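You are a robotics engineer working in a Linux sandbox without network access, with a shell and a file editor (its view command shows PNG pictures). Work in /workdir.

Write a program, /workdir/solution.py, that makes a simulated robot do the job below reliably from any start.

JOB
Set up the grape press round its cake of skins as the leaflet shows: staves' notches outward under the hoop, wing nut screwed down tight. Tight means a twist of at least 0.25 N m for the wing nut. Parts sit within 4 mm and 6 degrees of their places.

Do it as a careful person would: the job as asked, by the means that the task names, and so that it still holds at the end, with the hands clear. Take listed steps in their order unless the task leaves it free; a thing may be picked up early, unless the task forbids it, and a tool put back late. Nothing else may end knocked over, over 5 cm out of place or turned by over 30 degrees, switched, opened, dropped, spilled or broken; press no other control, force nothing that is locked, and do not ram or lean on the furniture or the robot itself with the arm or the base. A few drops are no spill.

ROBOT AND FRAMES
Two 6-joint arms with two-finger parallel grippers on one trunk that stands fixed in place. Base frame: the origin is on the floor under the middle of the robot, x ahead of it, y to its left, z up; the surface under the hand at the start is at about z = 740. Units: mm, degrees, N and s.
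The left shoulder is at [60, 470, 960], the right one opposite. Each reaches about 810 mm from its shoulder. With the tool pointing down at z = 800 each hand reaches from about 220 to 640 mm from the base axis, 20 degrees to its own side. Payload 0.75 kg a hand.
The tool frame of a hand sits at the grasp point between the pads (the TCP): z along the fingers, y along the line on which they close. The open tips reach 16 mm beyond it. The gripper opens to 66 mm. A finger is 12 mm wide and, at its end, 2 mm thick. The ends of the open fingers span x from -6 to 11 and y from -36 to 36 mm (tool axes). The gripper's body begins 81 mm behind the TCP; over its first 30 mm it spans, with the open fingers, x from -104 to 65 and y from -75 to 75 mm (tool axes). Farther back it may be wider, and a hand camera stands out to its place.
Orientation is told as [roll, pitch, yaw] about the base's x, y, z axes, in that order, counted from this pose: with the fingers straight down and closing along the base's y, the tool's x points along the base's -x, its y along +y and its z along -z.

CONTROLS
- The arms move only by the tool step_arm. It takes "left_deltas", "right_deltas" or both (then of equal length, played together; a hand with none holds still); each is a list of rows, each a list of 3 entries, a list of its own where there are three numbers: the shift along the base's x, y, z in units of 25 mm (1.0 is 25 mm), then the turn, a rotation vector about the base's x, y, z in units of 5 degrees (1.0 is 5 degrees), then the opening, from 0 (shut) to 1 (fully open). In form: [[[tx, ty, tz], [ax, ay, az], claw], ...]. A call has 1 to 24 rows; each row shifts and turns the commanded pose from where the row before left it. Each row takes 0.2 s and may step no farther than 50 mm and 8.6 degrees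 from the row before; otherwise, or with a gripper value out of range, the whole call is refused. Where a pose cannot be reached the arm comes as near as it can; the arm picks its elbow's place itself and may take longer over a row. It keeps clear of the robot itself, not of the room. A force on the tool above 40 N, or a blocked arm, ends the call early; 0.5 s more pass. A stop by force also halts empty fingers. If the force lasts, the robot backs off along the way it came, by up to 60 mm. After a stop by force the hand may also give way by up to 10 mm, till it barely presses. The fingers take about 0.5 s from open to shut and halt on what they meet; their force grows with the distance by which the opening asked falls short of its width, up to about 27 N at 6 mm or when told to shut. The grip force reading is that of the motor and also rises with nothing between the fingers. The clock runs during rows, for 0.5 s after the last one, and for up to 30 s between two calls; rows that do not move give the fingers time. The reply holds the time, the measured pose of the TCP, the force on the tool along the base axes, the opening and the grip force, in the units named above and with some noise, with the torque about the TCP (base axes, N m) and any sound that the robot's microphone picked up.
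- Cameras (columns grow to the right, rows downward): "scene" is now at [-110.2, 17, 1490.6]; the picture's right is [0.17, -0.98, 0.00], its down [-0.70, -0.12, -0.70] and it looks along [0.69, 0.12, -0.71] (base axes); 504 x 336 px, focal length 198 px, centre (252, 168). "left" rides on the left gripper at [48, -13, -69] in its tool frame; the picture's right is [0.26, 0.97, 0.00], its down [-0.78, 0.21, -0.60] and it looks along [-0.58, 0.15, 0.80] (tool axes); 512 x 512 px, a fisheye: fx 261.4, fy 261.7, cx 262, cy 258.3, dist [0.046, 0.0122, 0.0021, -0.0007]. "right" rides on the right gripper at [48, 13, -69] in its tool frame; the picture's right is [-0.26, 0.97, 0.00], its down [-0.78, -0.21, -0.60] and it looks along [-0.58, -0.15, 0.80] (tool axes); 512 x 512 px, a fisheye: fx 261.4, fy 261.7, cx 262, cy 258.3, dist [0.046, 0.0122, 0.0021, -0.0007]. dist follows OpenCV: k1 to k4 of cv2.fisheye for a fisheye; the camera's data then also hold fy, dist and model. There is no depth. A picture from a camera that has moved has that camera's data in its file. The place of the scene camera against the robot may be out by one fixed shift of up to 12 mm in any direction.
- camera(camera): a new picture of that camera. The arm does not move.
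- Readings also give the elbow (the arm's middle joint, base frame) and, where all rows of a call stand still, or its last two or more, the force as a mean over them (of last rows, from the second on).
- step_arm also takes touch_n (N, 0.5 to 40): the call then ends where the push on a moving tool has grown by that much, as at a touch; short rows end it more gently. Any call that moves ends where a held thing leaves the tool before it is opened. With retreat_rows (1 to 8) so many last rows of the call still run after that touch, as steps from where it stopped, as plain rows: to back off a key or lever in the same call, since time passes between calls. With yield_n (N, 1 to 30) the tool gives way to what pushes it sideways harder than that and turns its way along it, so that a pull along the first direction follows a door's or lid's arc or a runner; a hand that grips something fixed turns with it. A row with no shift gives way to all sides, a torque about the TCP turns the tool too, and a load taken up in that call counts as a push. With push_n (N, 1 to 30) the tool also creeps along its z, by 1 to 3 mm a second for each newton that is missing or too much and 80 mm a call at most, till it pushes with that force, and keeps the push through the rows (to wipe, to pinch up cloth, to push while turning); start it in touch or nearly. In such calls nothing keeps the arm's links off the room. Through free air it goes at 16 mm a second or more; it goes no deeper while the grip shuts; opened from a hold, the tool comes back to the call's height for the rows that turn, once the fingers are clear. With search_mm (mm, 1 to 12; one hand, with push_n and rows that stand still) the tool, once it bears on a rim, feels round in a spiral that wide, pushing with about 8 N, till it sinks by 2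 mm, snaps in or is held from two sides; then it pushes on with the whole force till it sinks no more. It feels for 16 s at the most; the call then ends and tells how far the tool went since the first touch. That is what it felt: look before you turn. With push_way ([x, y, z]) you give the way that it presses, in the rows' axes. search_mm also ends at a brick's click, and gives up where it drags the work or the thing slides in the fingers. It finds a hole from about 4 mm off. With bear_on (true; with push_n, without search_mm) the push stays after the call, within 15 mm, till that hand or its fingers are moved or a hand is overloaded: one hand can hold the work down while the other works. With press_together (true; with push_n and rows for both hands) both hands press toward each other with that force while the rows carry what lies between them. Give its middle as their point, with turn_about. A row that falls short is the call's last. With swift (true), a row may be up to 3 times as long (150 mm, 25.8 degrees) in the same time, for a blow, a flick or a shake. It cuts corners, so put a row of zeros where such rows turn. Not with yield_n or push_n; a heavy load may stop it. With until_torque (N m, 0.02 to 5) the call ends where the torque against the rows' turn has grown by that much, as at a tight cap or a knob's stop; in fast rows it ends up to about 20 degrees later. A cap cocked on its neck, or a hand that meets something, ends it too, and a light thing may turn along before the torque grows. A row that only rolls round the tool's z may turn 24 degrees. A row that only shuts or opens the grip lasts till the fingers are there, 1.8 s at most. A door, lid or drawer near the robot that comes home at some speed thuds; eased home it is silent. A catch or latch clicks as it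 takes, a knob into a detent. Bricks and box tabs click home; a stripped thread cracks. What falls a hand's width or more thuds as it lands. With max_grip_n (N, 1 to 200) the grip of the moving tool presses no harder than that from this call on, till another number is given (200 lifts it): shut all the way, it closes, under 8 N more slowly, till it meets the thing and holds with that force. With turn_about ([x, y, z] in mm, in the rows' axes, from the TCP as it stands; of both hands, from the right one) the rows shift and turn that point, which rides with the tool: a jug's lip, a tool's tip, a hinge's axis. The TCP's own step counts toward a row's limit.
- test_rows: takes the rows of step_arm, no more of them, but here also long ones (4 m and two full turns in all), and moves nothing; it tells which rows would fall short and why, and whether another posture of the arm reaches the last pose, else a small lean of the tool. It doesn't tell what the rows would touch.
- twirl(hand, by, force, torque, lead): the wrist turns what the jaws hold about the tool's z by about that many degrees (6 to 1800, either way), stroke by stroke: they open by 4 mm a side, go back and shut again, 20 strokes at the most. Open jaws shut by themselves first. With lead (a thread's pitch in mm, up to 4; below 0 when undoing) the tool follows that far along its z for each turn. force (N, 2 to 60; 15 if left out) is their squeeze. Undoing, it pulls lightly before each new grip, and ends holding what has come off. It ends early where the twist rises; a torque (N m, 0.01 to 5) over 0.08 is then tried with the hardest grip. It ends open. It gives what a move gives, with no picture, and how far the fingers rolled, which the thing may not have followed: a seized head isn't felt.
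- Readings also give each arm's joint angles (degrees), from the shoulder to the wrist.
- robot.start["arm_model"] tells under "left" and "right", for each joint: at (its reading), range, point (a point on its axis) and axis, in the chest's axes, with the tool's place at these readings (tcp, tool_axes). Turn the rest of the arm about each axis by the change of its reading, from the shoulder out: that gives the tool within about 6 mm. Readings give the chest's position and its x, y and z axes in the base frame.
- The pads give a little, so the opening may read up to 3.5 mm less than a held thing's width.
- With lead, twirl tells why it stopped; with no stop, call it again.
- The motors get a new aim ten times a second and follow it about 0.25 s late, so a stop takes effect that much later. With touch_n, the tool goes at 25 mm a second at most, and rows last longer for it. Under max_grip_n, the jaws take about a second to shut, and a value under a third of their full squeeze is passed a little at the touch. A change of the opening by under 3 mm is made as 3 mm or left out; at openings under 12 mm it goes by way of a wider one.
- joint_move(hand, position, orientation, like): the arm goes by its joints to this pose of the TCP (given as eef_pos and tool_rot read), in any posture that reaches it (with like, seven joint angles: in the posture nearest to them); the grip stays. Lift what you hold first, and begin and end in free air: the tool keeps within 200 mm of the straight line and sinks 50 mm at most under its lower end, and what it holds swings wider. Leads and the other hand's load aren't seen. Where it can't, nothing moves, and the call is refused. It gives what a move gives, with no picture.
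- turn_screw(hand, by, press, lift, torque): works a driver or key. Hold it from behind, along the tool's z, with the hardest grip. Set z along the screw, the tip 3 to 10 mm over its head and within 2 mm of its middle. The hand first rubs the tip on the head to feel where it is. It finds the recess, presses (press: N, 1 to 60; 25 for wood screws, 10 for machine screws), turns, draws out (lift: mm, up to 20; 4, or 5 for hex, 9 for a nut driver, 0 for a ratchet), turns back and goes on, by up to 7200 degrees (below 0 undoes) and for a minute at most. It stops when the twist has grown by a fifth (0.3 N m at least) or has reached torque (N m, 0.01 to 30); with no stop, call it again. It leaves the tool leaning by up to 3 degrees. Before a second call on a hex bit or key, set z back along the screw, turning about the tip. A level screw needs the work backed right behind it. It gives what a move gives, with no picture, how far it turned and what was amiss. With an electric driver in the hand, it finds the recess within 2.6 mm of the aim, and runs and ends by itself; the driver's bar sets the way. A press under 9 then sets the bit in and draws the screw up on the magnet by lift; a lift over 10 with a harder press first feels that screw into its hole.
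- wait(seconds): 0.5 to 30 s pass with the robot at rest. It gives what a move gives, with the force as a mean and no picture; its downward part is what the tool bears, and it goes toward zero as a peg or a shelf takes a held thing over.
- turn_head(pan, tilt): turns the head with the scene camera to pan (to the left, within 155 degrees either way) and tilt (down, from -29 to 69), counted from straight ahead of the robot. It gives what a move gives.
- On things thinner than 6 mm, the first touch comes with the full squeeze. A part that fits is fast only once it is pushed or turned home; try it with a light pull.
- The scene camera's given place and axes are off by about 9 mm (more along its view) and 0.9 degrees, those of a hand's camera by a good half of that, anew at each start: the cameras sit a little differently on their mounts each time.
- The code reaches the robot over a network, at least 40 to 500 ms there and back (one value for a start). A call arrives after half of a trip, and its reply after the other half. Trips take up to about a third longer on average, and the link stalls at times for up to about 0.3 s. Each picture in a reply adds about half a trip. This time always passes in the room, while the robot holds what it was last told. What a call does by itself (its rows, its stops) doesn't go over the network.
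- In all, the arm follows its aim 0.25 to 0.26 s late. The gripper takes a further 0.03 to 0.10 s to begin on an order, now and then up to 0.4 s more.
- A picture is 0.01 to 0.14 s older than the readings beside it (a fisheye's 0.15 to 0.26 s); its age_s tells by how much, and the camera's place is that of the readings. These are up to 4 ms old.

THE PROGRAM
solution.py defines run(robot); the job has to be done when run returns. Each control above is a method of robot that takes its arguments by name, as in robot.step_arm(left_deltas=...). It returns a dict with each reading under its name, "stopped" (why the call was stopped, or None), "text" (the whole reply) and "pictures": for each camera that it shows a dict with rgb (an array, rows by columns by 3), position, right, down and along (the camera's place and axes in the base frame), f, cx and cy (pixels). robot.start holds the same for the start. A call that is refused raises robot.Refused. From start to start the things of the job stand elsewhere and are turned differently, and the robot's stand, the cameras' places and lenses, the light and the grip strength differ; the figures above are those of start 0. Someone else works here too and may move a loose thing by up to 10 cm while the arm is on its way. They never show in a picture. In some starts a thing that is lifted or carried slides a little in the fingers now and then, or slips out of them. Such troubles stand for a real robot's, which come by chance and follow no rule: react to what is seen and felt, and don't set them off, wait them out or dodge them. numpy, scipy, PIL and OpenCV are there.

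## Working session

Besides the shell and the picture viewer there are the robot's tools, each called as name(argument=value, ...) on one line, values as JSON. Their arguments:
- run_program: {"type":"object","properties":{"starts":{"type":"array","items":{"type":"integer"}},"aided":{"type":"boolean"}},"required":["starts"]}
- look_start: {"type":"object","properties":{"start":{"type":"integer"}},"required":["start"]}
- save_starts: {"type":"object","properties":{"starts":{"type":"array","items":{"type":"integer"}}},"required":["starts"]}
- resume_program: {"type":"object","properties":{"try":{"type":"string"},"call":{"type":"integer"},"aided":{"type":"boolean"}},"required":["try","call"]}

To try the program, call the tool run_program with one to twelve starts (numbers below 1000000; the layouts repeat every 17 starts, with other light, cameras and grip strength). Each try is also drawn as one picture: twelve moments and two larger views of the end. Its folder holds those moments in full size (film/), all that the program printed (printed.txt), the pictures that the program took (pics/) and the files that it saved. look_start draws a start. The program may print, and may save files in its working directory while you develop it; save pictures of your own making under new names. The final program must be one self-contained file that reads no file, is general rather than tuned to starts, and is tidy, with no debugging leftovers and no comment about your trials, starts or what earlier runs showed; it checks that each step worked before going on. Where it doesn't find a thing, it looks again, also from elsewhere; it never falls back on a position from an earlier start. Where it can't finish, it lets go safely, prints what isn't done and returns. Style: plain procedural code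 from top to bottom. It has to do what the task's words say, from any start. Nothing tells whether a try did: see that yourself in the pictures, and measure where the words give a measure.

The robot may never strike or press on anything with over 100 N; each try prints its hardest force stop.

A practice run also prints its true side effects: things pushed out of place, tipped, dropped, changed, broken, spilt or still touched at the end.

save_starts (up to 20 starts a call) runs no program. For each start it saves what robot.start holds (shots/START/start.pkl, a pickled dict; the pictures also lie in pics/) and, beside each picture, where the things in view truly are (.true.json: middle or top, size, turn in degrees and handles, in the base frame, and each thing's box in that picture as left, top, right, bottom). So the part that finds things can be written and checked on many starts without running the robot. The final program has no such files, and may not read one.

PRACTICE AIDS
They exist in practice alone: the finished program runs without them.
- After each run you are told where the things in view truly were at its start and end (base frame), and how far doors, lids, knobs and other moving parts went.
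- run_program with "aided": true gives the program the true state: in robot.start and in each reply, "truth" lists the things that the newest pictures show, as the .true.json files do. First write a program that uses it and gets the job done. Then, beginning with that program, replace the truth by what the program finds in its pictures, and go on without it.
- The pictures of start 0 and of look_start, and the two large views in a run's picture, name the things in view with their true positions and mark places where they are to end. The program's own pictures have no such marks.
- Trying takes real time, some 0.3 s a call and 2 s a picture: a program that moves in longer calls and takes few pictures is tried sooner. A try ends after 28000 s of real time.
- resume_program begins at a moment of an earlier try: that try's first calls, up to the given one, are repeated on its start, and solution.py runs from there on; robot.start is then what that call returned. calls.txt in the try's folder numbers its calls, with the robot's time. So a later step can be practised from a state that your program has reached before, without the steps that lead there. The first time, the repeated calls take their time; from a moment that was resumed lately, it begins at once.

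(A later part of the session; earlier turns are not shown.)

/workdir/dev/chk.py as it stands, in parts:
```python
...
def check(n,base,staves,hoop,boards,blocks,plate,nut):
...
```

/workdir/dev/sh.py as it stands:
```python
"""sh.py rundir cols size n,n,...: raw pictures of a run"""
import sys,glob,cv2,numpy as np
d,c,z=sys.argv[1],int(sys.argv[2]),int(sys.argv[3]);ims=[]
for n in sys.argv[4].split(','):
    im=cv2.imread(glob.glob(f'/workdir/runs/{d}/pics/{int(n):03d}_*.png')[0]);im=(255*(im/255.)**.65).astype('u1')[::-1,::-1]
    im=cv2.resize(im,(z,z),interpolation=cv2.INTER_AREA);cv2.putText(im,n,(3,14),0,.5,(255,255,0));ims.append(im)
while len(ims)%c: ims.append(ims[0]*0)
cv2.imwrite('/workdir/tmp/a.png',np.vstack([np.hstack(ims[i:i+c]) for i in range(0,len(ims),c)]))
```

run_program(starts=[128,130,131,132,133,134,135,136,138,140,142,143], aided=false)

```text
start 128: the program ran to its end; ended at 2132 s after 1035 calls; force stops 0; side effects: none; picture: runs/055_start128/film.png
truly, at the start (base frame, mm): press base middle [535.0, 10.0, 840.0], turned -90.0 degrees; oak stave middle [381.0, -36.0, 791.0], turned 15.0 degrees; oak stave middle [474.0, 492.0, 791.0], turned 49.0 degrees; oak stave middle [445.0, 314.0, 796.0], turned -90.0 degrees; oak stave middle [621.0, 434.0, 791.0], turned 83.0 degrees; oak stave middle [675.0, 30.0, 791.0], turned 97.0 degrees; oak stave middle [391.0, 79.0, 791.0], turned 176.0 degrees; oak stave middle [358.0, 150.0, 791.0], turned -166.0 degrees; oak stave middle [511.0, 438.0, 791.0], turned 0.0 degrees; iron hoop middle [419.0, -254.0, 749.0], turned -83.0 degrees; half board middle [595.0, -170.0, 760.0], turned 86.0 degrees; dark block middle [685.0, -262.0, 752.0], turned 134.0 degrees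; half board middle [568.0, -305.0, 760.0], turned 90.0 degrees; dark block middle [654.0, -421.0, 752.0], turned 37.0 degrees; pressure plate middle [401.0, -412.0, 750.0], turned 20.0 degrees; wing nut middle [623.0, 272.0, 757.0], turned -58.0 degrees
truly, at the end (base frame, mm): press base middle [507.0, -18.0, 840.0], turned -89.0 degrees; oak stave middle [505.0, 43.0, 817.0], turned 91.0 degrees; oak stave middle [446.0, -20.0, 817.0], turned -179.0 degrees; oak stave middle [463.0, 24.0, 817.0], turned 136.0 degrees; oak stave middle [465.0, -63.0, 817.0], turned -134.0 degrees; oak stave middle [509.0, -79.0, 817.0], turned -89.0 degrees; iron hoop middle [508.0, -19.0, 855.0], turned -89.0 degrees; half board middle [508.0, -45.0, 860.0], turned -88.0 degrees; dark block middle [487.0, -18.0, 888.0], turned -89.0 degrees; half board middle [506.0, 10.0, 860.0], turned 91.0 degrees; dark block middle [530.0, -18.0, 888.0], turned 92.0 degrees; pressure plate middle [508.0, -19.0, 910.0], turned 135.0 degrees; wing nut middle [507.0, -18.0, 937.0], turned -47.0 degrees; stave holder middle [483.0, 288.0, 749.0], turned -90.0 degrees
The press is set up.

start 130: the program ran to its end; ended at 1726 s after 788 calls; force stops 0; side effects: none; picture: runs/055_start130/film.png
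truly, at the start (base frame, mm): press base middle [435.0, -90.0, 840.0], turned -90.0 degrees; oak stave middle [414.0, 342.0, 791.0], turned 42.0 degrees; oak stave middle [247.0, 6.0, 791.0], turned -85.0 degrees; oak stave middle [269.0, -87.0, 791.0], turned 107.0 degrees; oak stave middle [254.0, 327.0, 791.0], turned -132.0 degrees; oak stave middle [583.0, 178.0, 791.0], turned -128.0 degrees; oak stave middle [514.0, 373.0, 791.0], turned 112.0 degrees; oak stave middle [292.0, -12.0, 791.0], turned 169.0 degrees; oak stave middle [579.0, -59.0, 791.0], turned 1.0 degrees; iron hoop middle [328.0, -322.0, 749.0], turned -85.0 degrees; half board middle [547.0, -271.0, 760.0], turned 79.0 degrees; dark block middle [462.0, -503.0, 752.0], turned -44.0 degrees; half board middle [533.0, -374.0, 760.0], turned -78.0 degrees; dark block middle [634.0, -515.0, 752.0], turned -128.0 degrees; pressure plate middle [342.0, -540.0, 750.0], turned -52.0 degrees; wing nut middle [500.0, 84.0, 757.0], turned 81.0 degrees
truly, at the end (base frame, mm): press base middle [435.0, -91.0, 840.0], turned -91.0 degrees; oak stave middle [374.0, -91.0, 817.0], turned 179.0 degrees; oak stave middle [391.0, -134.0, 817.0], turned -136.0 degrees; oak stave middle [393.0, -48.0, 817.0], turned 134.0 degrees; oak stave middle [436.0, -30.0, 817.0], turned 89.0 degrees; oak stave middle [434.0, -152.0, 817.0], turned -90.0 degrees; iron hoop middle [434.0, -91.0, 855.0], turned 90.0 degrees; half board middle [435.0, -64.0, 860.0], turned 89.0 degrees; dark block middle [415.0, -90.0, 888.0], turned 90.0 degrees; half board middle [434.0, -119.0, 860.0], turned -91.0 degrees; dark block middle [456.0, -91.0, 888.0], turned -90.0 degrees; pressure plate middle [435.0, -91.0, 910.0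], turned -102.0 degrees; wing nut middle [435.0, -91.0, 937.0], turned 105.0 degrees; stave holder middle [383.0, 188.0, 749.0], turned -90.0 degrees
The press is set up.

start 131: the program ran to its end; ended at 1836 s after 860 calls; force stops 0; side effects: none; picture: runs/055_start131/film.png
truly, at the start (base frame, mm): press base middle [461.0, -22.0, 840.0], turned -98.0 degrees; oak stave middle [311.0, 18.0, 791.0], turned -76.0 degrees; oak stave middle [645.0, 313.0, 791.0], turned -72.0 degrees; oak stave middle [577.0, 336.0, 791.0], turned 58.0 degrees; oak stave middle [397.0, 381.0, 791.0], turned 104.0 degrees; oak stave middle [623.0, 63.0, 791.0], turned -160.0 degrees; oak stave middle [303.0, 269.0, 791.0], turned -11.0 degrees; oak stave middle [587.0, 118.0, 791.0], turned 100.0 degrees; oak stave middle [456.0, 371.0, 791.0], turned 135.0 degrees; iron hoop middle [362.0, -255.0, 749.0], turned -100.0 degrees; half board middle [548.0, -197.0, 760.0], turned -75.0 degrees; dark block middle [724.0, -363.0, 752.0], turned -113.0 degrees; half board middle [527.0, -336.0, 760.0], turned 29.0 degrees; dark block middle [635.0, -537.0, 752.0], turned 86.0 degrees; pressure plate middle [380.0, -441.0, 750.0], turned 18.0 degrees; wing nut middle [571.0, 237.0, 757.0], turned 73.0 degrees
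truly, at the end (base frame, mm): press base middle [461.0, -22.0, 840.0], turned -100.0 degrees; oak stave middle [411.0, -58.0, 817.0], turned -145.0 degrees; oak stave middle [401.0, -11.0, 817.0], turned 170.0 degrees; oak stave middle [451.0, -82.0, 817.0], turned -99.0 degrees; oak stave middle [426.0, 27.0, 817.0], turned 125.0 degrees; oak stave middle [472.0, 37.0, 817.0], turned 80.0 degrees; iron hoop middle [461.0, -24.0, 855.0], turned 81.0 degrees; half board middle [453.0, -50.0, 860.0], turned -101.0 degrees; dark block middle [441.0, -17.0, 888.0], turned -101.0 degrees; half board middle [467.0, 3.0, 860.0], turned 79.0 degrees; dark block middle [481.0, -24.0, 888.0], turned -100.0 degrees; pressure plate middle [462.0, -22.0, 910.0], turned 145.0 degrees; wing nut middle [461.0, -22.0, 937.0], turned 116.0 degrees; stave holder middle [433.0, 238.0, 749.0], turned -90.0 degrees
The press is set up.

start 132: the program ran to its end; ended at 1876 s after 818 calls; force stops 0; side effects: none; picture: runs/055_start132/film.png
truly, at the start (base frame, mm): press base middle [474.0, -107.0, 840.0], turned -1.0 degrees; oak stave middle [461.0, 38.0, 791.0], turned -23.0 degrees; oak stave middle [334.0, -86.0, 791.0], turned 89.0 degrees; oak stave middle [602.0, 261.0, 791.0], turned -139.0 degrees; oak stave middle [522.0, 261.0, 791.0], turned -127.0 degrees; oak stave middle [540.0, 307.0, 791.0], turned -116.0 degrees; oak stave middle [410.0, 44.0, 791.0], turned 20.0 degrees; oak stave middle [508.0, 184.0, 791.0], turned 117.0 degrees; oak stave middle [332.0, 26.0, 791.0], turned -112.0 degrees; iron hoop middle [351.0, -335.0, 749.0], turned -85.0 degrees; half board middle [506.0, -262.0, 760.0], turned -85.0 degrees;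 dark block middle [629.0, -372.0, 752.0], turned -105.0 degrees; half board middle [513.0, -385.0, 760.0], turned -75.0 degrees; dark block middle [620.0, -525.0, 752.0], turned -58.0 degrees; pressure plate middle [425.0, -526.0, 750.0], turned 26.0 degrees; wing nut middle [567.0, 48.0, 757.0], turned 73.0 degrees
truly, at the end (base frame, mm): press base middle [474.0, -107.0, 840.0], turned -1.0 degrees; oak stave middle [475.0, -46.0, 817.0], turned 89.0 degrees; oak stave middle [430.0, -150.0, 817.0], turned -136.0 degrees; oak stave middle [431.0, -63.0, 817.0], turned 134.0 degrees; oak stave middle [413.0, -107.0, 817.0], turned 179.0 degrees; oak stave middle [473.0, -169.0, 817.0], turned -91.0 degrees; oak stave middle [518.0, -65.0, 817.0], turned 44.0 degrees; iron hoop middle [473.0, -107.0, 855.0], turned 89.0 degrees; half board middle [473.0, -79.0, 860.0], turned 88.0 degrees; dark block middle [452.0, -106.0, 888.0], turned -91.0 degrees; half board middle [474.0, -135.0, 860.0], turned -91.0 degrees; dark block middle [495.0, -108.0, 888.0], turned 88.0 degrees; pressure plate middle [474.0, -108.0, 910.0], turned -11.0 degrees; wing nut middle [474.0, -107.0, 937.0], turned 85.0 degrees; stave holder middle [383.0, 188.0, 749.0], turned -90.0 degrees
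The press is set up.

start 133: the program ran to its end; ended at 1621 s after 779 calls; force stops 0; side effects: none; picture: runs/055_start133/film.png
truly, at the start (base frame, mm): press base middle [508.0, -42.0, 840.0], turned -87.0 degrees; oak stave middle [372.0, 64.0, 791.0], turned -13.0 degrees; oak stave middle [311.0, 304.0, 791.0], turned -163.0 degrees; oak stave middle [319.0, 93.0, 791.0], turned -155.0 degrees; oak stave middle [483.0, 410.0, 791.0], turned 131.0 degrees; oak stave middle [581.0, 103.0, 791.0], turned -84.0 degrees; oak stave middle [361.0, -21.0, 791.0], turned -50.0 degrees; oak stave middle [464.0, 107.0, 791.0], turned 108.0 degrees; oak stave middle [578.0, 193.0, 791.0], turned -35.0 degrees; iron hoop middle [381.0, -278.0, 749.0], turned -94.0 degrees; half board middle [601.0, -222.0, 760.0], turned -92.0 degrees; dark block middle [606.0, -418.0, 752.0], turned 43.0 degrees; half board middle [647.0, -318.0, 760.0], turned 108.0 degrees; dark block middle [485.0, -463.0, 752.0], turned -16.0 degrees; pressure plate middle [372.0, -448.0, 750.0], turned 80.0 degrees; wing nut middle [571.0, 265.0, 757.0], turned 22.0 degrees
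truly, at the end (base frame, mm): press base middle [508.0, -42.0, 840.0], turned -87.0 degrees; oak stave middle [467.0, -88.0, 817.0], turned -131.0 degrees; oak stave middle [511.0, -103.0, 817.0], turned -86.0 degrees; oak stave middle [447.0, -46.0, 817.0], turned -176.0 degrees; oak stave middle [504.0, 19.0, 817.0], turned 93.0 degrees; oak stave middle [462.0, -2.0, 817.0], turned 139.0 degrees; iron hoop middle [509.0, -42.0, 855.0], turned 94.0 degrees; half board middle [509.0, -69.0, 860.0], turned -86.0 degrees; dark block middle [528.0, -42.0, 888.0], turned 93.0 degrees; half board middle [506.0, -14.0, 860.0], turned 93.0 degrees; dark block middle [488.0, -46.0, 888.0], turned 93.0 degrees; pressure plate middle [508.0, -42.0, 910.0], turned -165.0 degrees; wing nut middle [508.0, -42.0, 937.0], turned -70.0 degrees; stave holder middle [433.0, 238.0, 749.0], turned -90.0 degrees
The press is set up.

start 134: the program ran to its end; ended at 1630 s after 751 calls; force stops 0; side effects: none; picture: runs/055_start134/film.png
truly, at the start (base frame, mm): press base middle [421.0, -38.0, 840.0], turned -90.0 degrees; oak stave middle [330.0, 113.0, 791.0], turned 177.0 degrees; oak stave middle [434.0, 331.0, 791.0], turned 5.0 degrees; oak stave middle [276.0, -41.0, 791.0], turned -157.0 degrees; oak stave middle [438.0, 132.0, 791.0], turned 15.0 degrees; oak stave middle [415.0, 442.0, 791.0], turned -171.0 degrees; oak stave middle [281.0, 65.0, 791.0], turned -89.0 degrees; oak stave middle [273.0, 418.0, 791.0], turned 101.0 degrees; oak stave middle [562.0, 223.0, 791.0], turned 125.0 degrees; iron hoop middle [284.0, -264.0, 749.0], turned -102.0 degrees; half board middle [445.0, -201.0, 760.0], turned -100.0 degrees;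 dark block middle [514.0, -444.0, 752.0], turned 83.0 degrees; half board middle [450.0, -302.0, 760.0], turned -93.0 degrees; dark block middle [432.0, -430.0, 752.0], turned -54.0 degrees; pressure plate middle [305.0, -503.0, 750.0], turned -166.0 degrees; wing nut middle [543.0, 313.0, 757.0], turned -152.0 degrees
truly, at the end (base frame, mm): press base middle [421.0, -38.0, 840.0], turned -90.0 degrees; oak stave middle [421.0, 23.0, 817.0], turned 90.0 degrees; oak stave middle [377.0, 5.0, 817.0], turned 136.0 degrees; oak stave middle [464.0, -81.0, 817.0], turned -45.0 degrees; oak stave middle [463.0, 5.0, 817.0], turned 45.0 degrees; oak stave middle [377.0, -81.0, 817.0], turned -135.0 degrees; oak stave middle [421.0, -99.0, 817.0], turned -90.0 degrees; oak stave middle [360.0, -38.0, 817.0], turned -180.0 degrees; iron hoop middle [420.0, -39.0, 855.0], turned 92.0 degrees; half board middle [419.0, -12.0, 860.0], turned 90.0 degrees; dark block middle [400.0, -39.0, 888.0], turned 89.0 degrees; half board middle [418.0, -66.0, 860.0], turned -91.0 degrees; dark block middle [441.0, -38.0, 888.0], turned 89.0 degrees; pressure plate middle [420.0, -38.0, 910.0], turned -1.0 degrees; wing nut middle [421.0, -38.0, 937.0], turned 107.0 degrees; stave holder middle [333.0, 238.0, 749.0], turned -90.0 degrees
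The press is set up.

start 135: the program ran to its end; ended at 1788 s after 818 calls; force stops 0; side effects: none; picture: runs/055_start135/film.png
truly, at the start (base frame, mm): press base middle [420.0, 103.0, 840.0], turned -90.0 degrees; oak stave middle [613.0, 324.0, 791.0], turned -174.0 degrees; oak stave middle [390.0, 260.0, 791.0], turned -148.0 degrees; oak stave middle [311.0, 548.0, 791.0], turned -28.0 degrees; oak stave middle [274.0, 233.0, 791.0], turned 9.0 degrees; oak stave middle [487.0, 270.0, 791.0], turned 71.0 degrees; oak stave middle [629.0, 272.0, 791.0], turned -92.0 degrees; oak stave middle [593.0, 195.0, 791.0], turned 72.0 degrees; oak stave middle [334.0, 234.0, 791.0], turned 96.0 degrees; iron hoop middle [379.0, -134.0, 749.0], turned -86.0 degrees; half board middle [604.0, -53.0, 760.0], turned 180.0 degrees; dark block middle [589.0, -242.0, 752.0], turned -19.0 degrees; half board middle [621.0, -388.0, 760.0], turned -127.0 degrees; dark block middle [385.0, -358.0, 752.0], turned -69.0 degrees; pressure plate middle [293.0, -300.0, 750.0], turned -100.0 degrees; wing nut middle [498.0, 338.0, 757.0], turned 96.0 degrees
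truly, at the end (base frame, mm): press base middle [420.0, 103.0, 840.0], turned -90.0 degrees; oak stave middle [420.0, 42.0, 817.0], turned -91.0 degrees; oak stave middle [378.0, 147.0, 817.0], turned 135.0 degrees; oak stave middle [359.0, 104.0, 817.0], turned 180.0 degrees; oak stave middle [463.0, 60.0, 817.0], turned -45.0 degrees; oak stave middle [421.0, 164.0, 817.0], turned 90.0 degrees; oak stave middle [377.0, 60.0, 817.0], turned -135.0 degrees; oak stave middle [464.0, 146.0, 817.0], turned 45.0 degrees; iron hoop middle [420.0, 103.0, 855.0], turned -90.0 degrees; half board middle [420.0, 77.0, 860.0], turned -90.0 degrees; dark block middle [398.0, 103.0, 888.0], turned 89.0 degrees; half board middle [421.0, 130.0, 860.0], turned 90.0 degrees; dark block middle [441.0, 103.0, 888.0], turned -90.0 degrees; pressure plate middle [421.0, 102.0, 910.0], turned -159.0 degrees; wing nut middle [420.0, 103.0, 937.0], turned -56.0 degrees; stave holder middle [382.0, 388.0, 749.0], turned -90.0 degrees
The press is set up.

start 136: the program ran to its end; ended at 1685 s after 862 calls; force stops 0; side effects: none; picture: runs/055_start136/film.png
truly, at the start (base frame, mm): press base middle [419.0, 3.0, 840.0], turned -100.0 degrees; oak stave middle [609.0, 217.0, 791.0], turned -164.0 degrees; oak stave middle [596.0, 80.0, 791.0], turned -170.0 degrees; oak stave middle [418.0, 432.0, 791.0], turned -111.0 degrees; oak stave middle [359.0, 499.0, 791.0], turned -89.0 degrees; oak stave middle [639.0, -93.0, 791.0], turned 100.0 degrees; oak stave middle [609.0, 300.0, 791.0], turned 114.0 degrees; oak stave middle [512.0, 182.0, 791.0], turned 172.0 degrees; oak stave middle [559.0, 172.0, 791.0], turned -29.0 degrees; iron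 hoop middle [336.0, -242.0, 749.0], turned 84.0 degrees; half board middle [566.0, -164.0, 760.0], turned -99.0 degrees; dark block middle [526.0, -312.0, 752.0], turned -29.0 degrees; half board middle [635.0, -330.0, 760.0], turned -1.0 degrees; dark block middle [470.0, -478.0, 752.0], turned 54.0 degrees; pressure plate middle [369.0, -408.0, 750.0], turned -166.0 degrees; wing nut middle [516.0, 256.0, 757.0], turned -6.0 degrees
truly, at the end (base frame, mm): press base middle [419.0, 4.0, 840.0], turned -102.0 degrees; oak stave middle [368.0, -29.0, 817.0], turned -147.0 degrees; oak stave middle [359.0, 17.0, 817.0], turned 168.0 degrees; oak stave middle [452.0, -47.0, 817.0], turned -57.0 degrees; oak stave middle [385.0, 56.0, 817.0], turned 123.0 degrees; oak stave middle [406.0, -55.0, 817.0], turned -101.0 degrees; oak stave middle [431.0, 64.0, 817.0], turned 78.0 degrees; iron hoop middle [419.0, 5.0, 855.0], turned -101.0 degrees; half board middle [423.0, 32.0, 860.0], turned 79.0 degrees; dark block middle [399.0, 9.0, 888.0], turned 78.0 degrees; half board middle [412.0, -21.0, 860.0], turned -102.0 degrees; dark block middle [438.0, 1.0, 888.0], turned 77.0 degrees; pressure plate middle [418.0, 4.0, 910.0], turned 155.0 degrees; wing nut middle [419.0, 4.0, 937.0], turned -63.0 degrees; stave holder middle [382.0, 288.0, 749.0], turned -90.0 degrees
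The press is set up.

start 138: the program ran to its end; ended at 1598 s after 757 calls; force stops 0; side effects: none; picture: runs/055_start138/film.png
truly, at the start (base frame, mm): press base middle [367.0, -8.0, 840.0], turned -94.0 degrees; oak stave middle [545.0, 164.0, 791.0], turned -133.0 degrees; oak stave middle [364.0, 379.0, 791.0], turned 102.0 degrees; oak stave middle [529.0, 265.0, 791.0], turned -96.0 degrees; oak stave middle [452.0, 421.0, 791.0], turned 55.0 degrees; oak stave middle [223.0, -50.0, 791.0], turned 30.0 degrees; oak stave middle [425.0, 127.0, 791.0], turned 91.0 degrees; oak stave middle [456.0, 266.0, 791.0], turned -121.0 degrees; oak stave middle [445.0, 198.0, 791.0], turned 122.0 degrees; iron hoop middle [272.0, -273.0, 749.0], turned -86.0 degrees; half board middle [431.0, -173.0, 760.0], turned -83.0 degrees; dark block middle [536.0, -280.0, 752.0], turned -68.0 degrees; half board middle [451.0, -391.0, 760.0], turned 1.0 degrees; dark block middle [305.0, -527.0, 752.0], turned -48.0 degrees; pressure plate middle [559.0, -530.0, 750.0], turned 104.0 degrees; wing nut middle [538.0, -134.0, 757.0], turned -96.0 degrees
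truly, at the end (base frame, mm): press base middle [367.0, -9.0, 840.0], turned -94.0 degrees; oak stave middle [363.0, -69.0, 817.0], turned -94.0 degrees; oak stave middle [307.0, -4.0, 817.0], turned 176.0 degrees; oak stave middle [328.0, 38.0, 817.0], turned 131.0 degrees; oak stave middle [372.0, 52.0, 817.0], turned 86.0 degrees; oak stave middle [428.0, -13.0, 817.0], turned -4.0 degrees; oak stave middle [321.0, -48.0, 817.0], turned -139.0 degrees; oak stave middle [407.0, -55.0, 817.0], turned -49.0 degrees; iron hoop middle [368.0, -8.0, 855.0], turned 86.0 degrees; half board middle [365.0, -35.0, 860.0], turned -94.0 degrees; dark block middle [387.0, -8.0, 888.0], turned 86.0 degrees; half board middle [369.0, 19.0, 860.0], turned 86.0 degrees; dark block middle [347.0, -5.0, 888.0], turned -94.0 degrees; pressure plate middle [367.0, -9.0, 910.0], turned 117.0 degrees; wing nut middle [367.0, -9.0, 937.0], turned -140.0 degrees; stave holder middle [305.0, 261.0, 749.0], turned -92.0 degrees
The press is set up.

start 140: the program ran to its end; ended at 1934 s after 927 calls; force stops 0; side effects: none; picture: runs/055_start140/film.png
truly, at the start (base frame, mm): press base middle [500.0, -39.0, 840.0], turned 80.0 degrees; oak stave middle [323.0, 92.0, 791.0], turned -153.0 degrees; oak stave middle [400.0, 113.0, 791.0], turned 60.0 degrees; oak stave middle [519.0, 335.0, 791.0], turned -25.0 degrees; oak stave middle [411.0, 439.0, 791.0], turned -169.0 degrees; oak stave middle [452.0, 367.0, 791.0], turned 86.0 degrees; oak stave middle [511.0, 216.0, 791.0], turned 175.0 degrees; oak stave middle [319.0, 389.0, 791.0], turned 159.0 degrees; oak stave middle [648.0, 127.0, 791.0], turned 63.0 degrees; iron hoop middle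 [385.0, -287.0, 749.0], turned -87.0 degrees; half board middle [606.0, -224.0, 760.0], turned -86.0 degrees; dark block middle [505.0, -333.0, 752.0], turned 87.0 degrees; half board middle [614.0, -323.0, 760.0], turned -67.0 degrees; dark block middle [599.0, -432.0, 752.0], turned -138.0 degrees; pressure plate middle [423.0, -488.0, 750.0], turned -9.0 degrees; wing nut middle [619.0, 194.0, 757.0], turned -107.0 degrees
truly, at the end (base frame, mm): press base middle [500.0, -39.0, 840.0], turned 79.0 degrees; oak stave middle [534.0, -89.0, 817.0], turned -55.0 degrees; oak stave middle [489.0, -99.0, 817.0], turned -101.0 degrees; oak stave middle [465.0, 11.0, 817.0], turned 124.0 degrees; oak stave middle [449.0, -74.0, 817.0], turned -146.0 degrees; oak stave middle [511.0, 21.0, 817.0], turned 79.0 degrees; oak stave middle [440.0, -28.0, 817.0], turned 169.0 degrees; iron hoop middle [500.0, -39.0, 855.0], turned -101.0 degrees; half board middle [495.0, -64.0, 860.0], turned -101.0 degrees; dark block middle [520.0, -42.0, 888.0], turned 80.0 degrees; half board middle [506.0, -12.0, 860.0], turned 80.0 degrees; dark block middle [479.0, -36.0, 888.0], turned -101.0 degrees; pressure plate middle [499.0, -39.0, 910.0], turned -12.0 degrees; wing nut middle [500.0, -39.0, 937.0], turned -147.0 degrees; stave holder middle [432.0, 238.0, 749.0], turned -90.0 degrees
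The press is set up.

start 142: the program ran to its end; ended at 2220 s after 1127 calls; force stops 0; side effects: none; picture: runs/055_start142/film.png
truly, at the start (base frame, mm): press base middle [474.0, -84.0, 840.0], turned -92.0 degrees; oak stave middle [543.0, 133.0, 791.0], turned -8.0 degrees; oak stave middle [585.0, 94.0, 791.0], turned 31.0 degrees; oak stave middle [648.0, 112.0, 791.0], turned 65.0 degrees; oak stave middle [535.0, 263.0, 791.0], turned -160.0 degrees; oak stave middle [364.0, 361.0, 791.0], turned -176.0 degrees; oak stave middle [335.0, -104.0, 791.0], turned 146.0 degrees; oak stave middle [644.0, -39.0, 791.0], turned 52.0 degrees; oak stave middle [582.0, 339.0, 791.0], turned -10.0 degrees; iron hoop middle [380.0, -343.0, 749.0], turned -87.0 degrees; half board middle [594.0, -246.0, 760.0], turned -74.0 degrees; dark block middle [635.0, -395.0, 752.0], turned -62.0 degrees; half board middle [527.0, -359.0, 760.0], turned 70.0 degrees; dark block middle [721.0, -521.0, 752.0], turned 103.0 degrees; pressure plate middle [397.0, -578.0, 750.0], turned 134.0 degrees; wing nut middle [623.0, -111.0, 757.0], turned -115.0 degrees
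truly, at the end (base frame, mm): press base middle [474.0, -84.0, 840.0], turned -92.0 degrees; oak stave middle [433.0, -39.0, 817.0], turned 133.0 degrees; oak stave middle [431.0, -124.0, 817.0], turned -137.0 degrees; oak stave middle [413.0, -81.0, 817.0], turned 178.0 degrees; oak stave middle [472.0, -144.0, 817.0], turned -92.0 degrees; oak stave middle [519.0, -43.0, 817.0], turned 43.0 degrees; oak stave middle [515.0, -129.0, 817.0], turned -47.0 degrees; oak stave middle [535.0, -86.0, 817.0], turned -2.0 degrees; oak stave middle [477.0, -23.0, 817.0], turned 88.0 degrees; iron hoop middle [474.0, -84.0, 855.0], turned 89.0 degrees; half board middle [339.0, -213.0, 760.0], turned 40.0 degrees; dark block middle [635.0, -395.0, 752.0], turned -62.0 degrees; half board middle [476.0, -56.0, 860.0], turned 88.0 degrees; dark block middle [721.0, -521.0, 752.0], turned 103.0 degrees; pressure plate middle [397.0, -578.0, 750.0], turned 134.0 degrees; wing nut middle [623.0, -111.0, 757.0], turned -115.0 degrees
Not done: the boards, the blocks, the plate, starting the nut, tightening the nut, keeping the blocks even

start 143: the program ran to its end; ended at 2192 s after 1011 calls; force stops 0; side effects: none; picture: runs/055_start143/film.png
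truly, at the start (base frame, mm): press base middle [499.0, -86.0, 840.0], turned 3.0 degrees; oak stave middle [395.0, 110.0, 796.0], turned -90.0 degrees; oak stave middle [314.0, 225.0, 791.0], turned 179.0 degrees; oak stave middle [574.0, 195.0, 791.0], turned -170.0 degrees; oak stave middle [490.0, 355.0, 791.0], turned 41.0 degrees; oak stave middle [537.0, 178.0, 791.0], turned 23.0 degrees; oak stave middle [563.0, 249.0, 791.0], turned 112.0 degrees; oak stave middle [556.0, 110.0, 791.0], turned -155.0 degrees; oak stave middle [509.0, 53.0, 791.0], turned 103.0 degrees; iron hoop middle [389.0, -303.0, 749.0], turned -93.0 degrees; half board middle [590.0, -271.0, 760.0], turned -102.0 degrees; dark block middle [553.0, -356.0, 752.0], turned -178.0 degrees; half board middle [650.0, -380.0, 760.0], turned 176.0 degrees; dark block middle [559.0, -539.0, 752.0], turned -40.0 degrees; pressure plate middle [345.0, -531.0, 750.0], turned 20.0 degrees; wing nut middle [618.0, 223.0, 757.0], turned -95.0 degrees
truly, at the end (base frame, mm): press base middle [498.0, -86.0, 840.0], turned 3.0 degrees; oak stave middle [539.0, -41.0, 817.0], turned 48.0 degrees; oak stave middle [453.0, -45.0, 817.0], turned 138.0 degrees; oak stave middle [501.0, -147.0, 817.0], turned -87.0 degrees; oak stave middle [495.0, -25.0, 817.0], turned 93.0 degrees; oak stave middle [437.0, -90.0, 817.0], turned -177.0 degrees; oak stave middle [457.0, -132.0, 817.0], turned -132.0 degrees; iron hoop middle [498.0, -86.0, 855.0], turned 93.0 degrees; half board middle [500.0, -112.0, 860.0], turned -87.0 degrees; dark block middle [477.0, -88.0, 888.0], turned -87.0 degrees; half board middle [496.0, -59.0, 860.0], turned 93.0 degrees; dark block middle [518.0, -87.0, 888.0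], turned 92.0 degrees; pressure plate middle [498.0, -86.0, 910.0], turned 3.0 degrees; wing nut middle [498.0, -86.0, 937.0], turned -87.0 degrees
The press is set up.
```

```bash
cd /workdir; cmp solution.py tmp/final_b.py && echo same; cp -r src tmp/src_055; cat dev/chk.py; cat > dev/t9.py <<'EOF'
from chk import check
check(128,(507,-18,-89),[(505,43,817,91),(446,-20,817,-179),(463,24,817,136),(465,-63,817,-134),(509,-79,817,-89)],(508,-19,855,-89),[(508,-45,860,-88),(506,10,860,91)],[(487,-18,888,-89),(530,-18,888,92)],(508,-19,910),(507,-18,937))
check(130,(435,-91,-91),[(374,-91,817,179),(391,-134,817,-136),(393,-48,817,134),(436,-30,817,89),(434,-152,817,-90)],(434,-91,855,90),[(435,-64,860,89),(434,-119,860,-91)],[(415,-90,888,90),(456,-91,888,-90)],(435,-91,910),(435,-91,937))
check(131,(461,-22,-100),[(411,-58,817,-145),(401,-11,817,170),(451,-82,817,-99),(426,27,817,125),(472,37,817,80)],(461,-24,855,81),[(453,-50,860,-101),(467,3,860,79)],[(441,-17,888,-101),(481,-24,888,-100)],(462,-22,910),(461,-22,937))
check(132,(474,-107,-1),[(475,-46,817,89),(430,-150,817,-136),(431,-63,817,134),(413,-107,817,179),(473,-169,817,-91),(518,-65,817,44)],(473,-107,855,89),[(473,-79,860,88),(474,-135,860,-91)],[(452,-106,888,-91),(495,-108,888,88)],(474,-108,910),(474,-107,937))
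check(133,(508,-42,-87),[(467,-88,817,-131),(511,-103,817,-86),(447,-46,817,-176),(504,19,817,93),(462,-2,817,139)],(509,-42,855,94),[(509,-69,860,-86),(506,-14,860,93)],[(528,-42,888,93),(488,-46,888,93)],(508,-42,910),(508,-42,937))
check(134,(421,-38,-90),[(421,23,817,90),(377,5,817,136),(464,-81,817,-45),(463,5,817,45),(377,-81,817,-135),(421,-99,817,-90),(360,-38,817,-180)],(420,-39,855,92),[(419,-12,860,90),(418,-66,860,-91)],[(400,-39,888,89),(441,-38,888,89)],(420,-38,910),(421,-38,937))
check(135,(420,103,-90),[(420,42,817,-91),(378,147,817,135),(359,104,817,180),(463,60,817,-45),(421,164,817,90),(377,60,817,-135),(464,146,817,45)],(420,103,855,-90),[(420,77,860,-90),(421,130,860,90)],[(398,103,888,89),(441,103,888,-90)],(421,102,910),(420,103,937))
check(136,(419,4,-102),[(368,-29,817,-147),(359,17,817,168),(452,-47,817,-57),(385,56,817,123),(406,-55,817,-101),(431,64,817,78)],(419,5,855,-101),[(423,32,860,79),(412,-21,860,-102)],[(399,9,888,78),(438,1,888,77)],(418,4,910),(419,4,937))
check(138,(367,-9,-94),[(363,-69,817,-94),(307,-4,817,176),(328,38,817,131),(372,52,817,86),(428,-13,817,-4),(321,-48,817,-139),(407,-55,817,-49)],(368,-8,855,86),[(365,-35,860,-94),(369,19,860,86)],[(387,-8,888,86),(347,-5,888,-94)],(367,-9,910),(367,-9,937))
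check(140,(500,-39,79),[(534,-89,817,-55),(489,-99,817,-101),(465,11,817,124),(449,-74,817,-146),(511,21,817,79),(440,-28,817,169)],(500,-39,855,-101),[(495,-64,860,-101),(506,-12,860,80)],[(520,-42,888,80),(479,-36,888,-101)],(499,-39,910),(500,-39,937))
check(143,(498,-86,3),[(539,-41,817,48),(453,-45,817,138),(501,-147,817,-87),(495,-25,817,93),(437,-90,817,-177),(457,-132,817,-132)],(498,-86,855,93),[(500,-112,860,-87),(496,-59,860,93)],[(477,-88,888,-87),(518,-87,888,92)],(498,-86,910),(498,-86,937))
EOF
cd dev; python3 t9.py; cd ..; grep -c . runs/055_start142/calls.txt; ls runs/055_start142/pics | grep png | awk -F_ '$1>600' | sort -n | tr '\n' ' '
```

```text
same
"""errors of the true end poses (as told after the run) against the leaflet's places"""
import numpy as np,sys
def wrap(a,p): return (a+p/2)%p-p/2
def check(n,base,staves,hoop,boards,blocks,plate,nut):
    c=np.array(base[:2]);yaw=hoop[3]-wrap(hoop[3]-base[2],90)   # lug line, snapped to the base
    u=np.array([np.cos(np.radians(yaw)),np.sin(np.radians(yaw))]);v=np.array([-u[1],u[0]]);E={}
    def err(p,want,z): return np.linalg.norm([*(np.array(p[:2])-c-want),p[2]-z])
    s=[]
    for p in staves:
        a=np.degrees(np.arctan2(p[1]-c[1],p[0]-c[0]));a-=wrap(a-base[2],45)
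        s.append((err(p,61*np.array([np.cos(np.radians(a)),np.sin(np.radians(a))]),817),abs(wrap(p[3]-a,360))))
    E['stave']=np.max(s,0);E['hoop']=err(hoop,0,855),abs(wrap(hoop[3]-yaw,180))
    E['board']=np.max([(min(err(p,k*27*u,860) for k in(1,-1)),abs(wrap(p[3]-yaw,180))) for p in boards],0)
    E['block']=np.max([(min(err(p,k*21.5*v,888) for k in(1,-1)),abs(wrap(p[3]-yaw,180))) for p in blocks],0)
    E['plate']=err(plate,0,910),0;E['nut']=err(nut,0,937),0
    print(n,len(staves),'staves listed',*[f"{k} {a:.1f}mm/{b:.0f}" for k,(a,b) in E.items()],'OK' if all(a<=4 and b<=6 for a,b in E.values()) else 'OFF')
128 5 staves listed stave 1.2mm/0 hoop 1.4mm/0 board 1.1mm/1 block 1.5mm/1 plate 1.4mm/0 nut 0.0mm/0 OK
130 5 staves listed stave 1.1mm/1 hoop 1.0mm/1 board 1.1mm/0 block 1.6mm/1 plate 0.0mm/0 nut 0.0mm/0 OK
131 5 staves listed stave 1.1mm/1 hoop 2.0mm/1 board 3.6mm/1 block 2.1mm/1 plate 1.0mm/0 nut 0.0mm/0 OK
132 6 staves listed stave 1.1mm/0 hoop 1.0mm/0 board 1.8mm/1 block 0.8mm/1 plate 1.0mm/0 nut 0.0mm/0 OK
133 5 staves listed stave 1.1mm/1 hoop 1.0mm/1 board 1.2mm/1 block 3.2mm/0 plate 0.0mm/0 nut 0.0mm/0 OK
134 7 staves listed stave 1.1mm/1 hoop 1.4mm/2 board 3.2mm/1 block 1.5mm/1 plate 1.0mm/0 nut 0.0mm/0 OK
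135 7 staves listed stave 1.4mm/1 hoop 0.0mm/0 board 1.0mm/0 block 0.5mm/1 plate 1.4mm/0 nut 0.0mm/0 OK
136 6 staves listed stave 1.1mm/1 hoop 1.0mm/1 board 2.3mm/1 block 2.5mm/1 plate 1.0mm/0 nut 0.0mm/0 OK
138 7 staves listed stave 1.4mm/0 hoop 1.4mm/0 board 1.1mm/0 block 2.9mm/0 plate 0.0mm/0 nut 0.0mm/0 OK
140 6 staves listed stave 1.1mm/1 hoop 0.0mm/0 board 1.5mm/1 block 1.6mm/1 plate 1.0mm/0 nut 0.0mm/0 OK
143 6 staves listed stave 0.8mm/0 hoop 0.0mm/0 board 1.1mm/0 block 2.6mm/1 plate 0.0mm/0 nut 0.0mm/0 OK
1127
606_left.png 608_left.png 612_left.png 623_left.png 630_right.png 633_right.png 644_right.png 648_right.png 659_right.png 664_right.png 666_right.png 668_right.png 676_right.png 679_right.png 682_right.png 684_right.png 686_right.png 688_right.png 691_right.png 696_right.png 698_right.png 700_right.png 706_right.png 708_right.png 712_right.png 714_right.png 717_right.png 719_right.png 722_right.png 724_right.png 728_right.png 730_right.png 733_right.png 735_right.png 737_right.png 740_right.png 742_right.png 744_right.png 746_right.png 749_right.png 751_right.png 755_right.png 757_right.png 762_right.png 766_right.png 768_right.png 770_right.png 775_right.png 778_right.png 780_right.png 782_right.png 785_right.png 787_right.png 789_right.png 791_right.png 793_right.png 795_right.png 798_right.png 801_right.png 803_right.png 805_right.png 807_right.png 812_right.png 819_right.png 825_right.png 827_right.png 833_right.png 835_right.png 840_right.png 843_right.png 848_right.png 852_right.png 854_right.png 856_right.png 862_right.png 866_right.png 868_right.png 870_right.png 873_right.png 875_right.png 878_right.png 880_right.png 882_right.png 884_right.png 887_right.png 891_right.png 893_right.png 895_right.png 897_right.png 899_right.png 901_right.png 903_right.png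 905_right.png 910_right.png 912_right.png 916_right.png 921_right.png 923_right.png 925_right.png 930_right.png 933_right.png 935_right.png 937_right.png 940_right.png 942_right.png 945_right.png 947_right.png 949_right.png 951_right.png 954_right.png 956_right.png 958_right.png 962_right.png 964_right.png 966_right.png 970_right.png 972_right.png 974_right.png 976_right.png 981_right.png 983_right.png 988_right.png 992_right.png 994_right.png 996_right.png 1002_right.png 1005_right.png 1007_right.png 1009_right.png 1013_right.png 1015_right.png 1019_right.png 1021_right.png 1025_right.png 1027_right.png 1030_right.png 1033_right.png 1035_right.png 1037_right.png 1039_right.png 1041_right.png 1043_right.png 1045_right.png 1048_right.png 1052_right.png 1056_right.png 1062_right.png 1067_right.png 1069_right.png 1071_right.png 1077_right.png 1079_right.png 1082_right.png 1086_right.png 1091_right.png 1093_right.png 1095_right.png 1100_right.png 1104_right.png 1108_right.png 1110_right.png 1112_right.png 1114_right.png 1116_right.png 1118_right.png 1122_right.png 1124_right.png 1127_right.png 1130_right.png 1132_right.png 1134_right.png 1136_right.png 1142_right.png 1144_right.png 1146_right.png 1148_right.png 1152_right.png 1156_right.png 1162_right.png 1168_right.png 1170_right.png 1172_right.png 1177_right.png 1179_right.png 1181_right.png 1185_right.png 
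```

View /workdir/runs/055_start142/film.png

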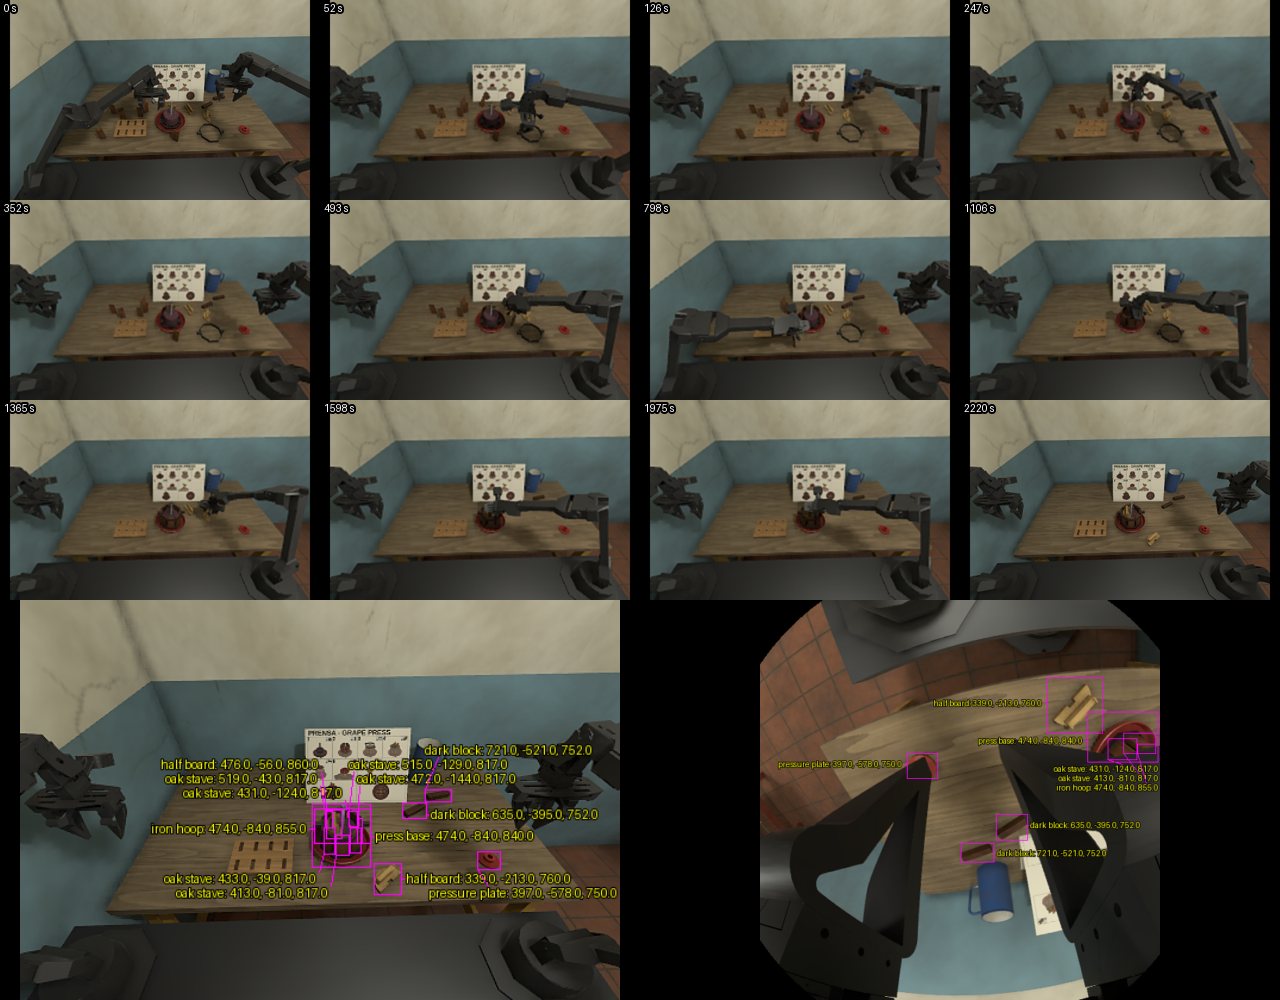

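```bash
cd /workdir; python3 dev/sh.py 055_start142 4 380 733,737,740,744,789,793,801,880,945,972,1041,1116
```

```text
(no output)
```

View /workdir/tmp/a.png

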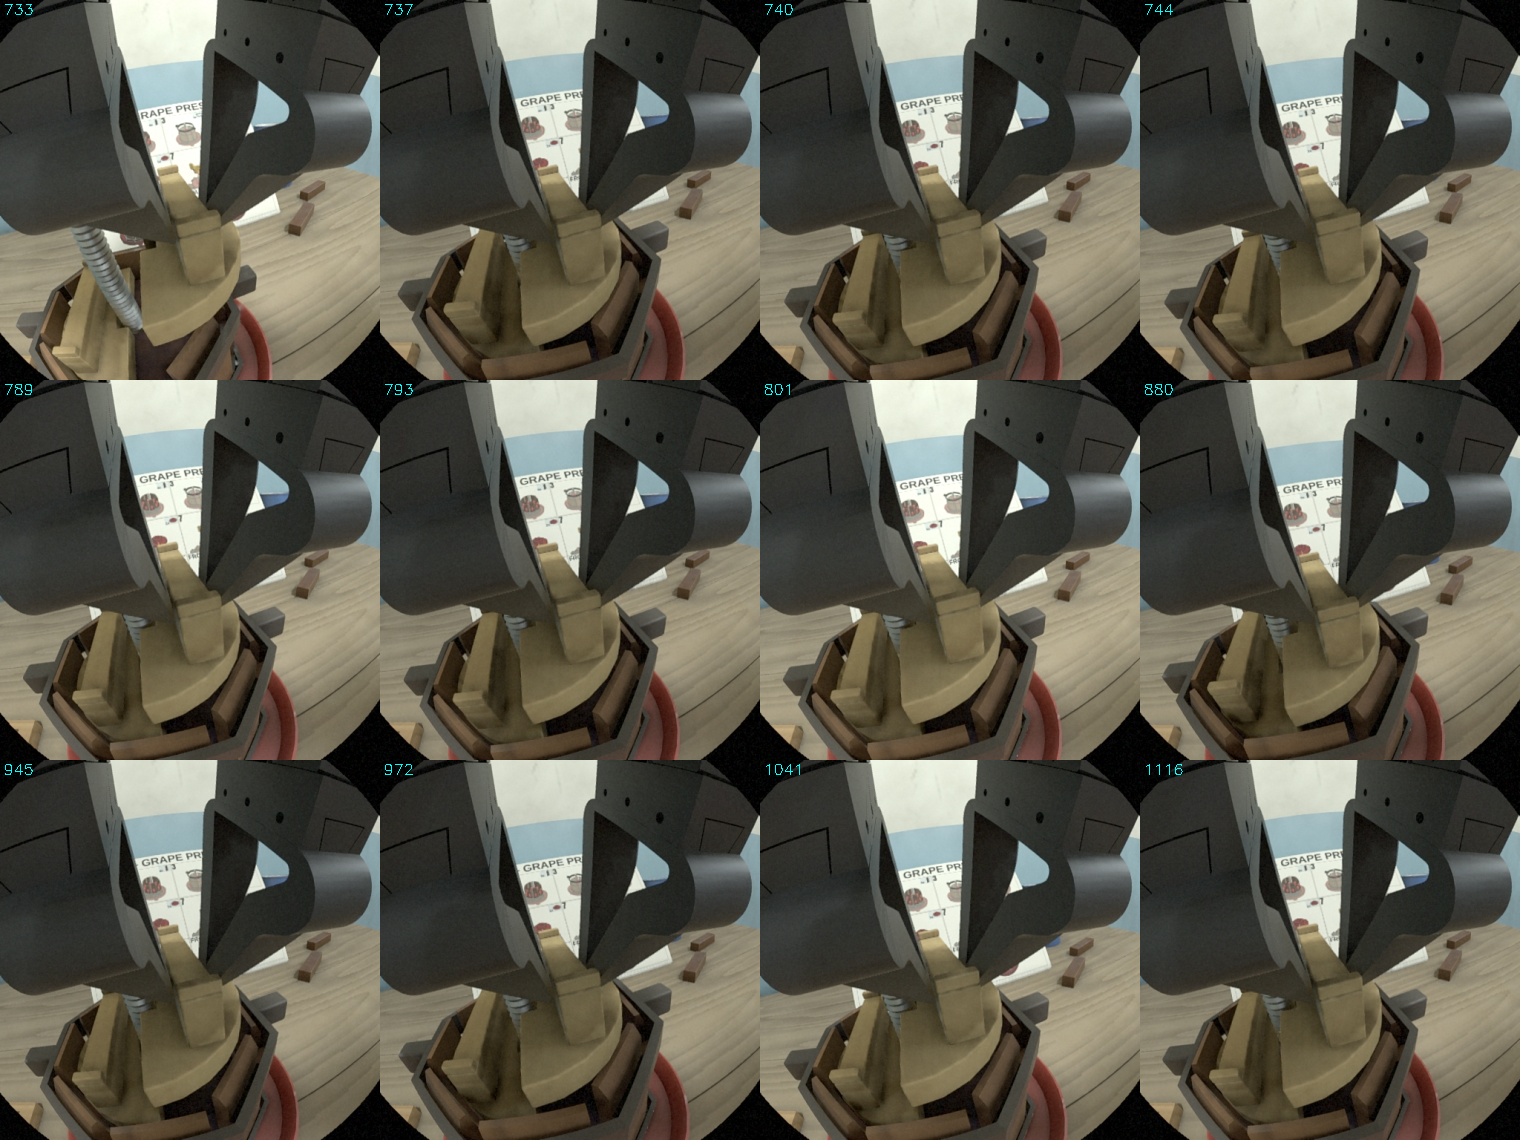

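```bash
cd /workdir; ls runs/055_start142/pics | grep png | awk -F_ '$1>500 && $1<735' | sort -n | tr '\n' ' '; python3 dev/sh.py 055_start142 5 300 $(ls runs/055_start142/pics | grep png | awk -F_ '$1>=555 && $1<=668{print $1+0}' | sort -n | tr '\n' ',' | sed 's/,$//')
```

```text
501_left.png 508_right.png 510_right.png 513_right.png 522_right.png 524_right.png 528_right.png 535_right.png 538_right.png 543_left.png 549_right.png 554_right.png 558_right.png 560_right.png 566_right.png 569_right.png 572_right.png 576_right.png 579_right.png 584_right.png 587_right.png 594_left.png 600_right.png 606_left.png 608_left.png 612_left.png 623_left.png 630_right.png 633_right.png 644_right.png 648_right.png 659_right.png 664_right.png 666_right.png 668_right.png 676_right.png 679_right.png 682_right.png 684_right.png 686_right.png 688_right.png 691_right.png 696_right.png 698_right.png 700_right.png 706_right.png 708_right.png 712_right.png 714_right.png 717_right.png 719_right.png 722_right.png 724_right.png 728_right.png 730_right.png 733_right.png 
```

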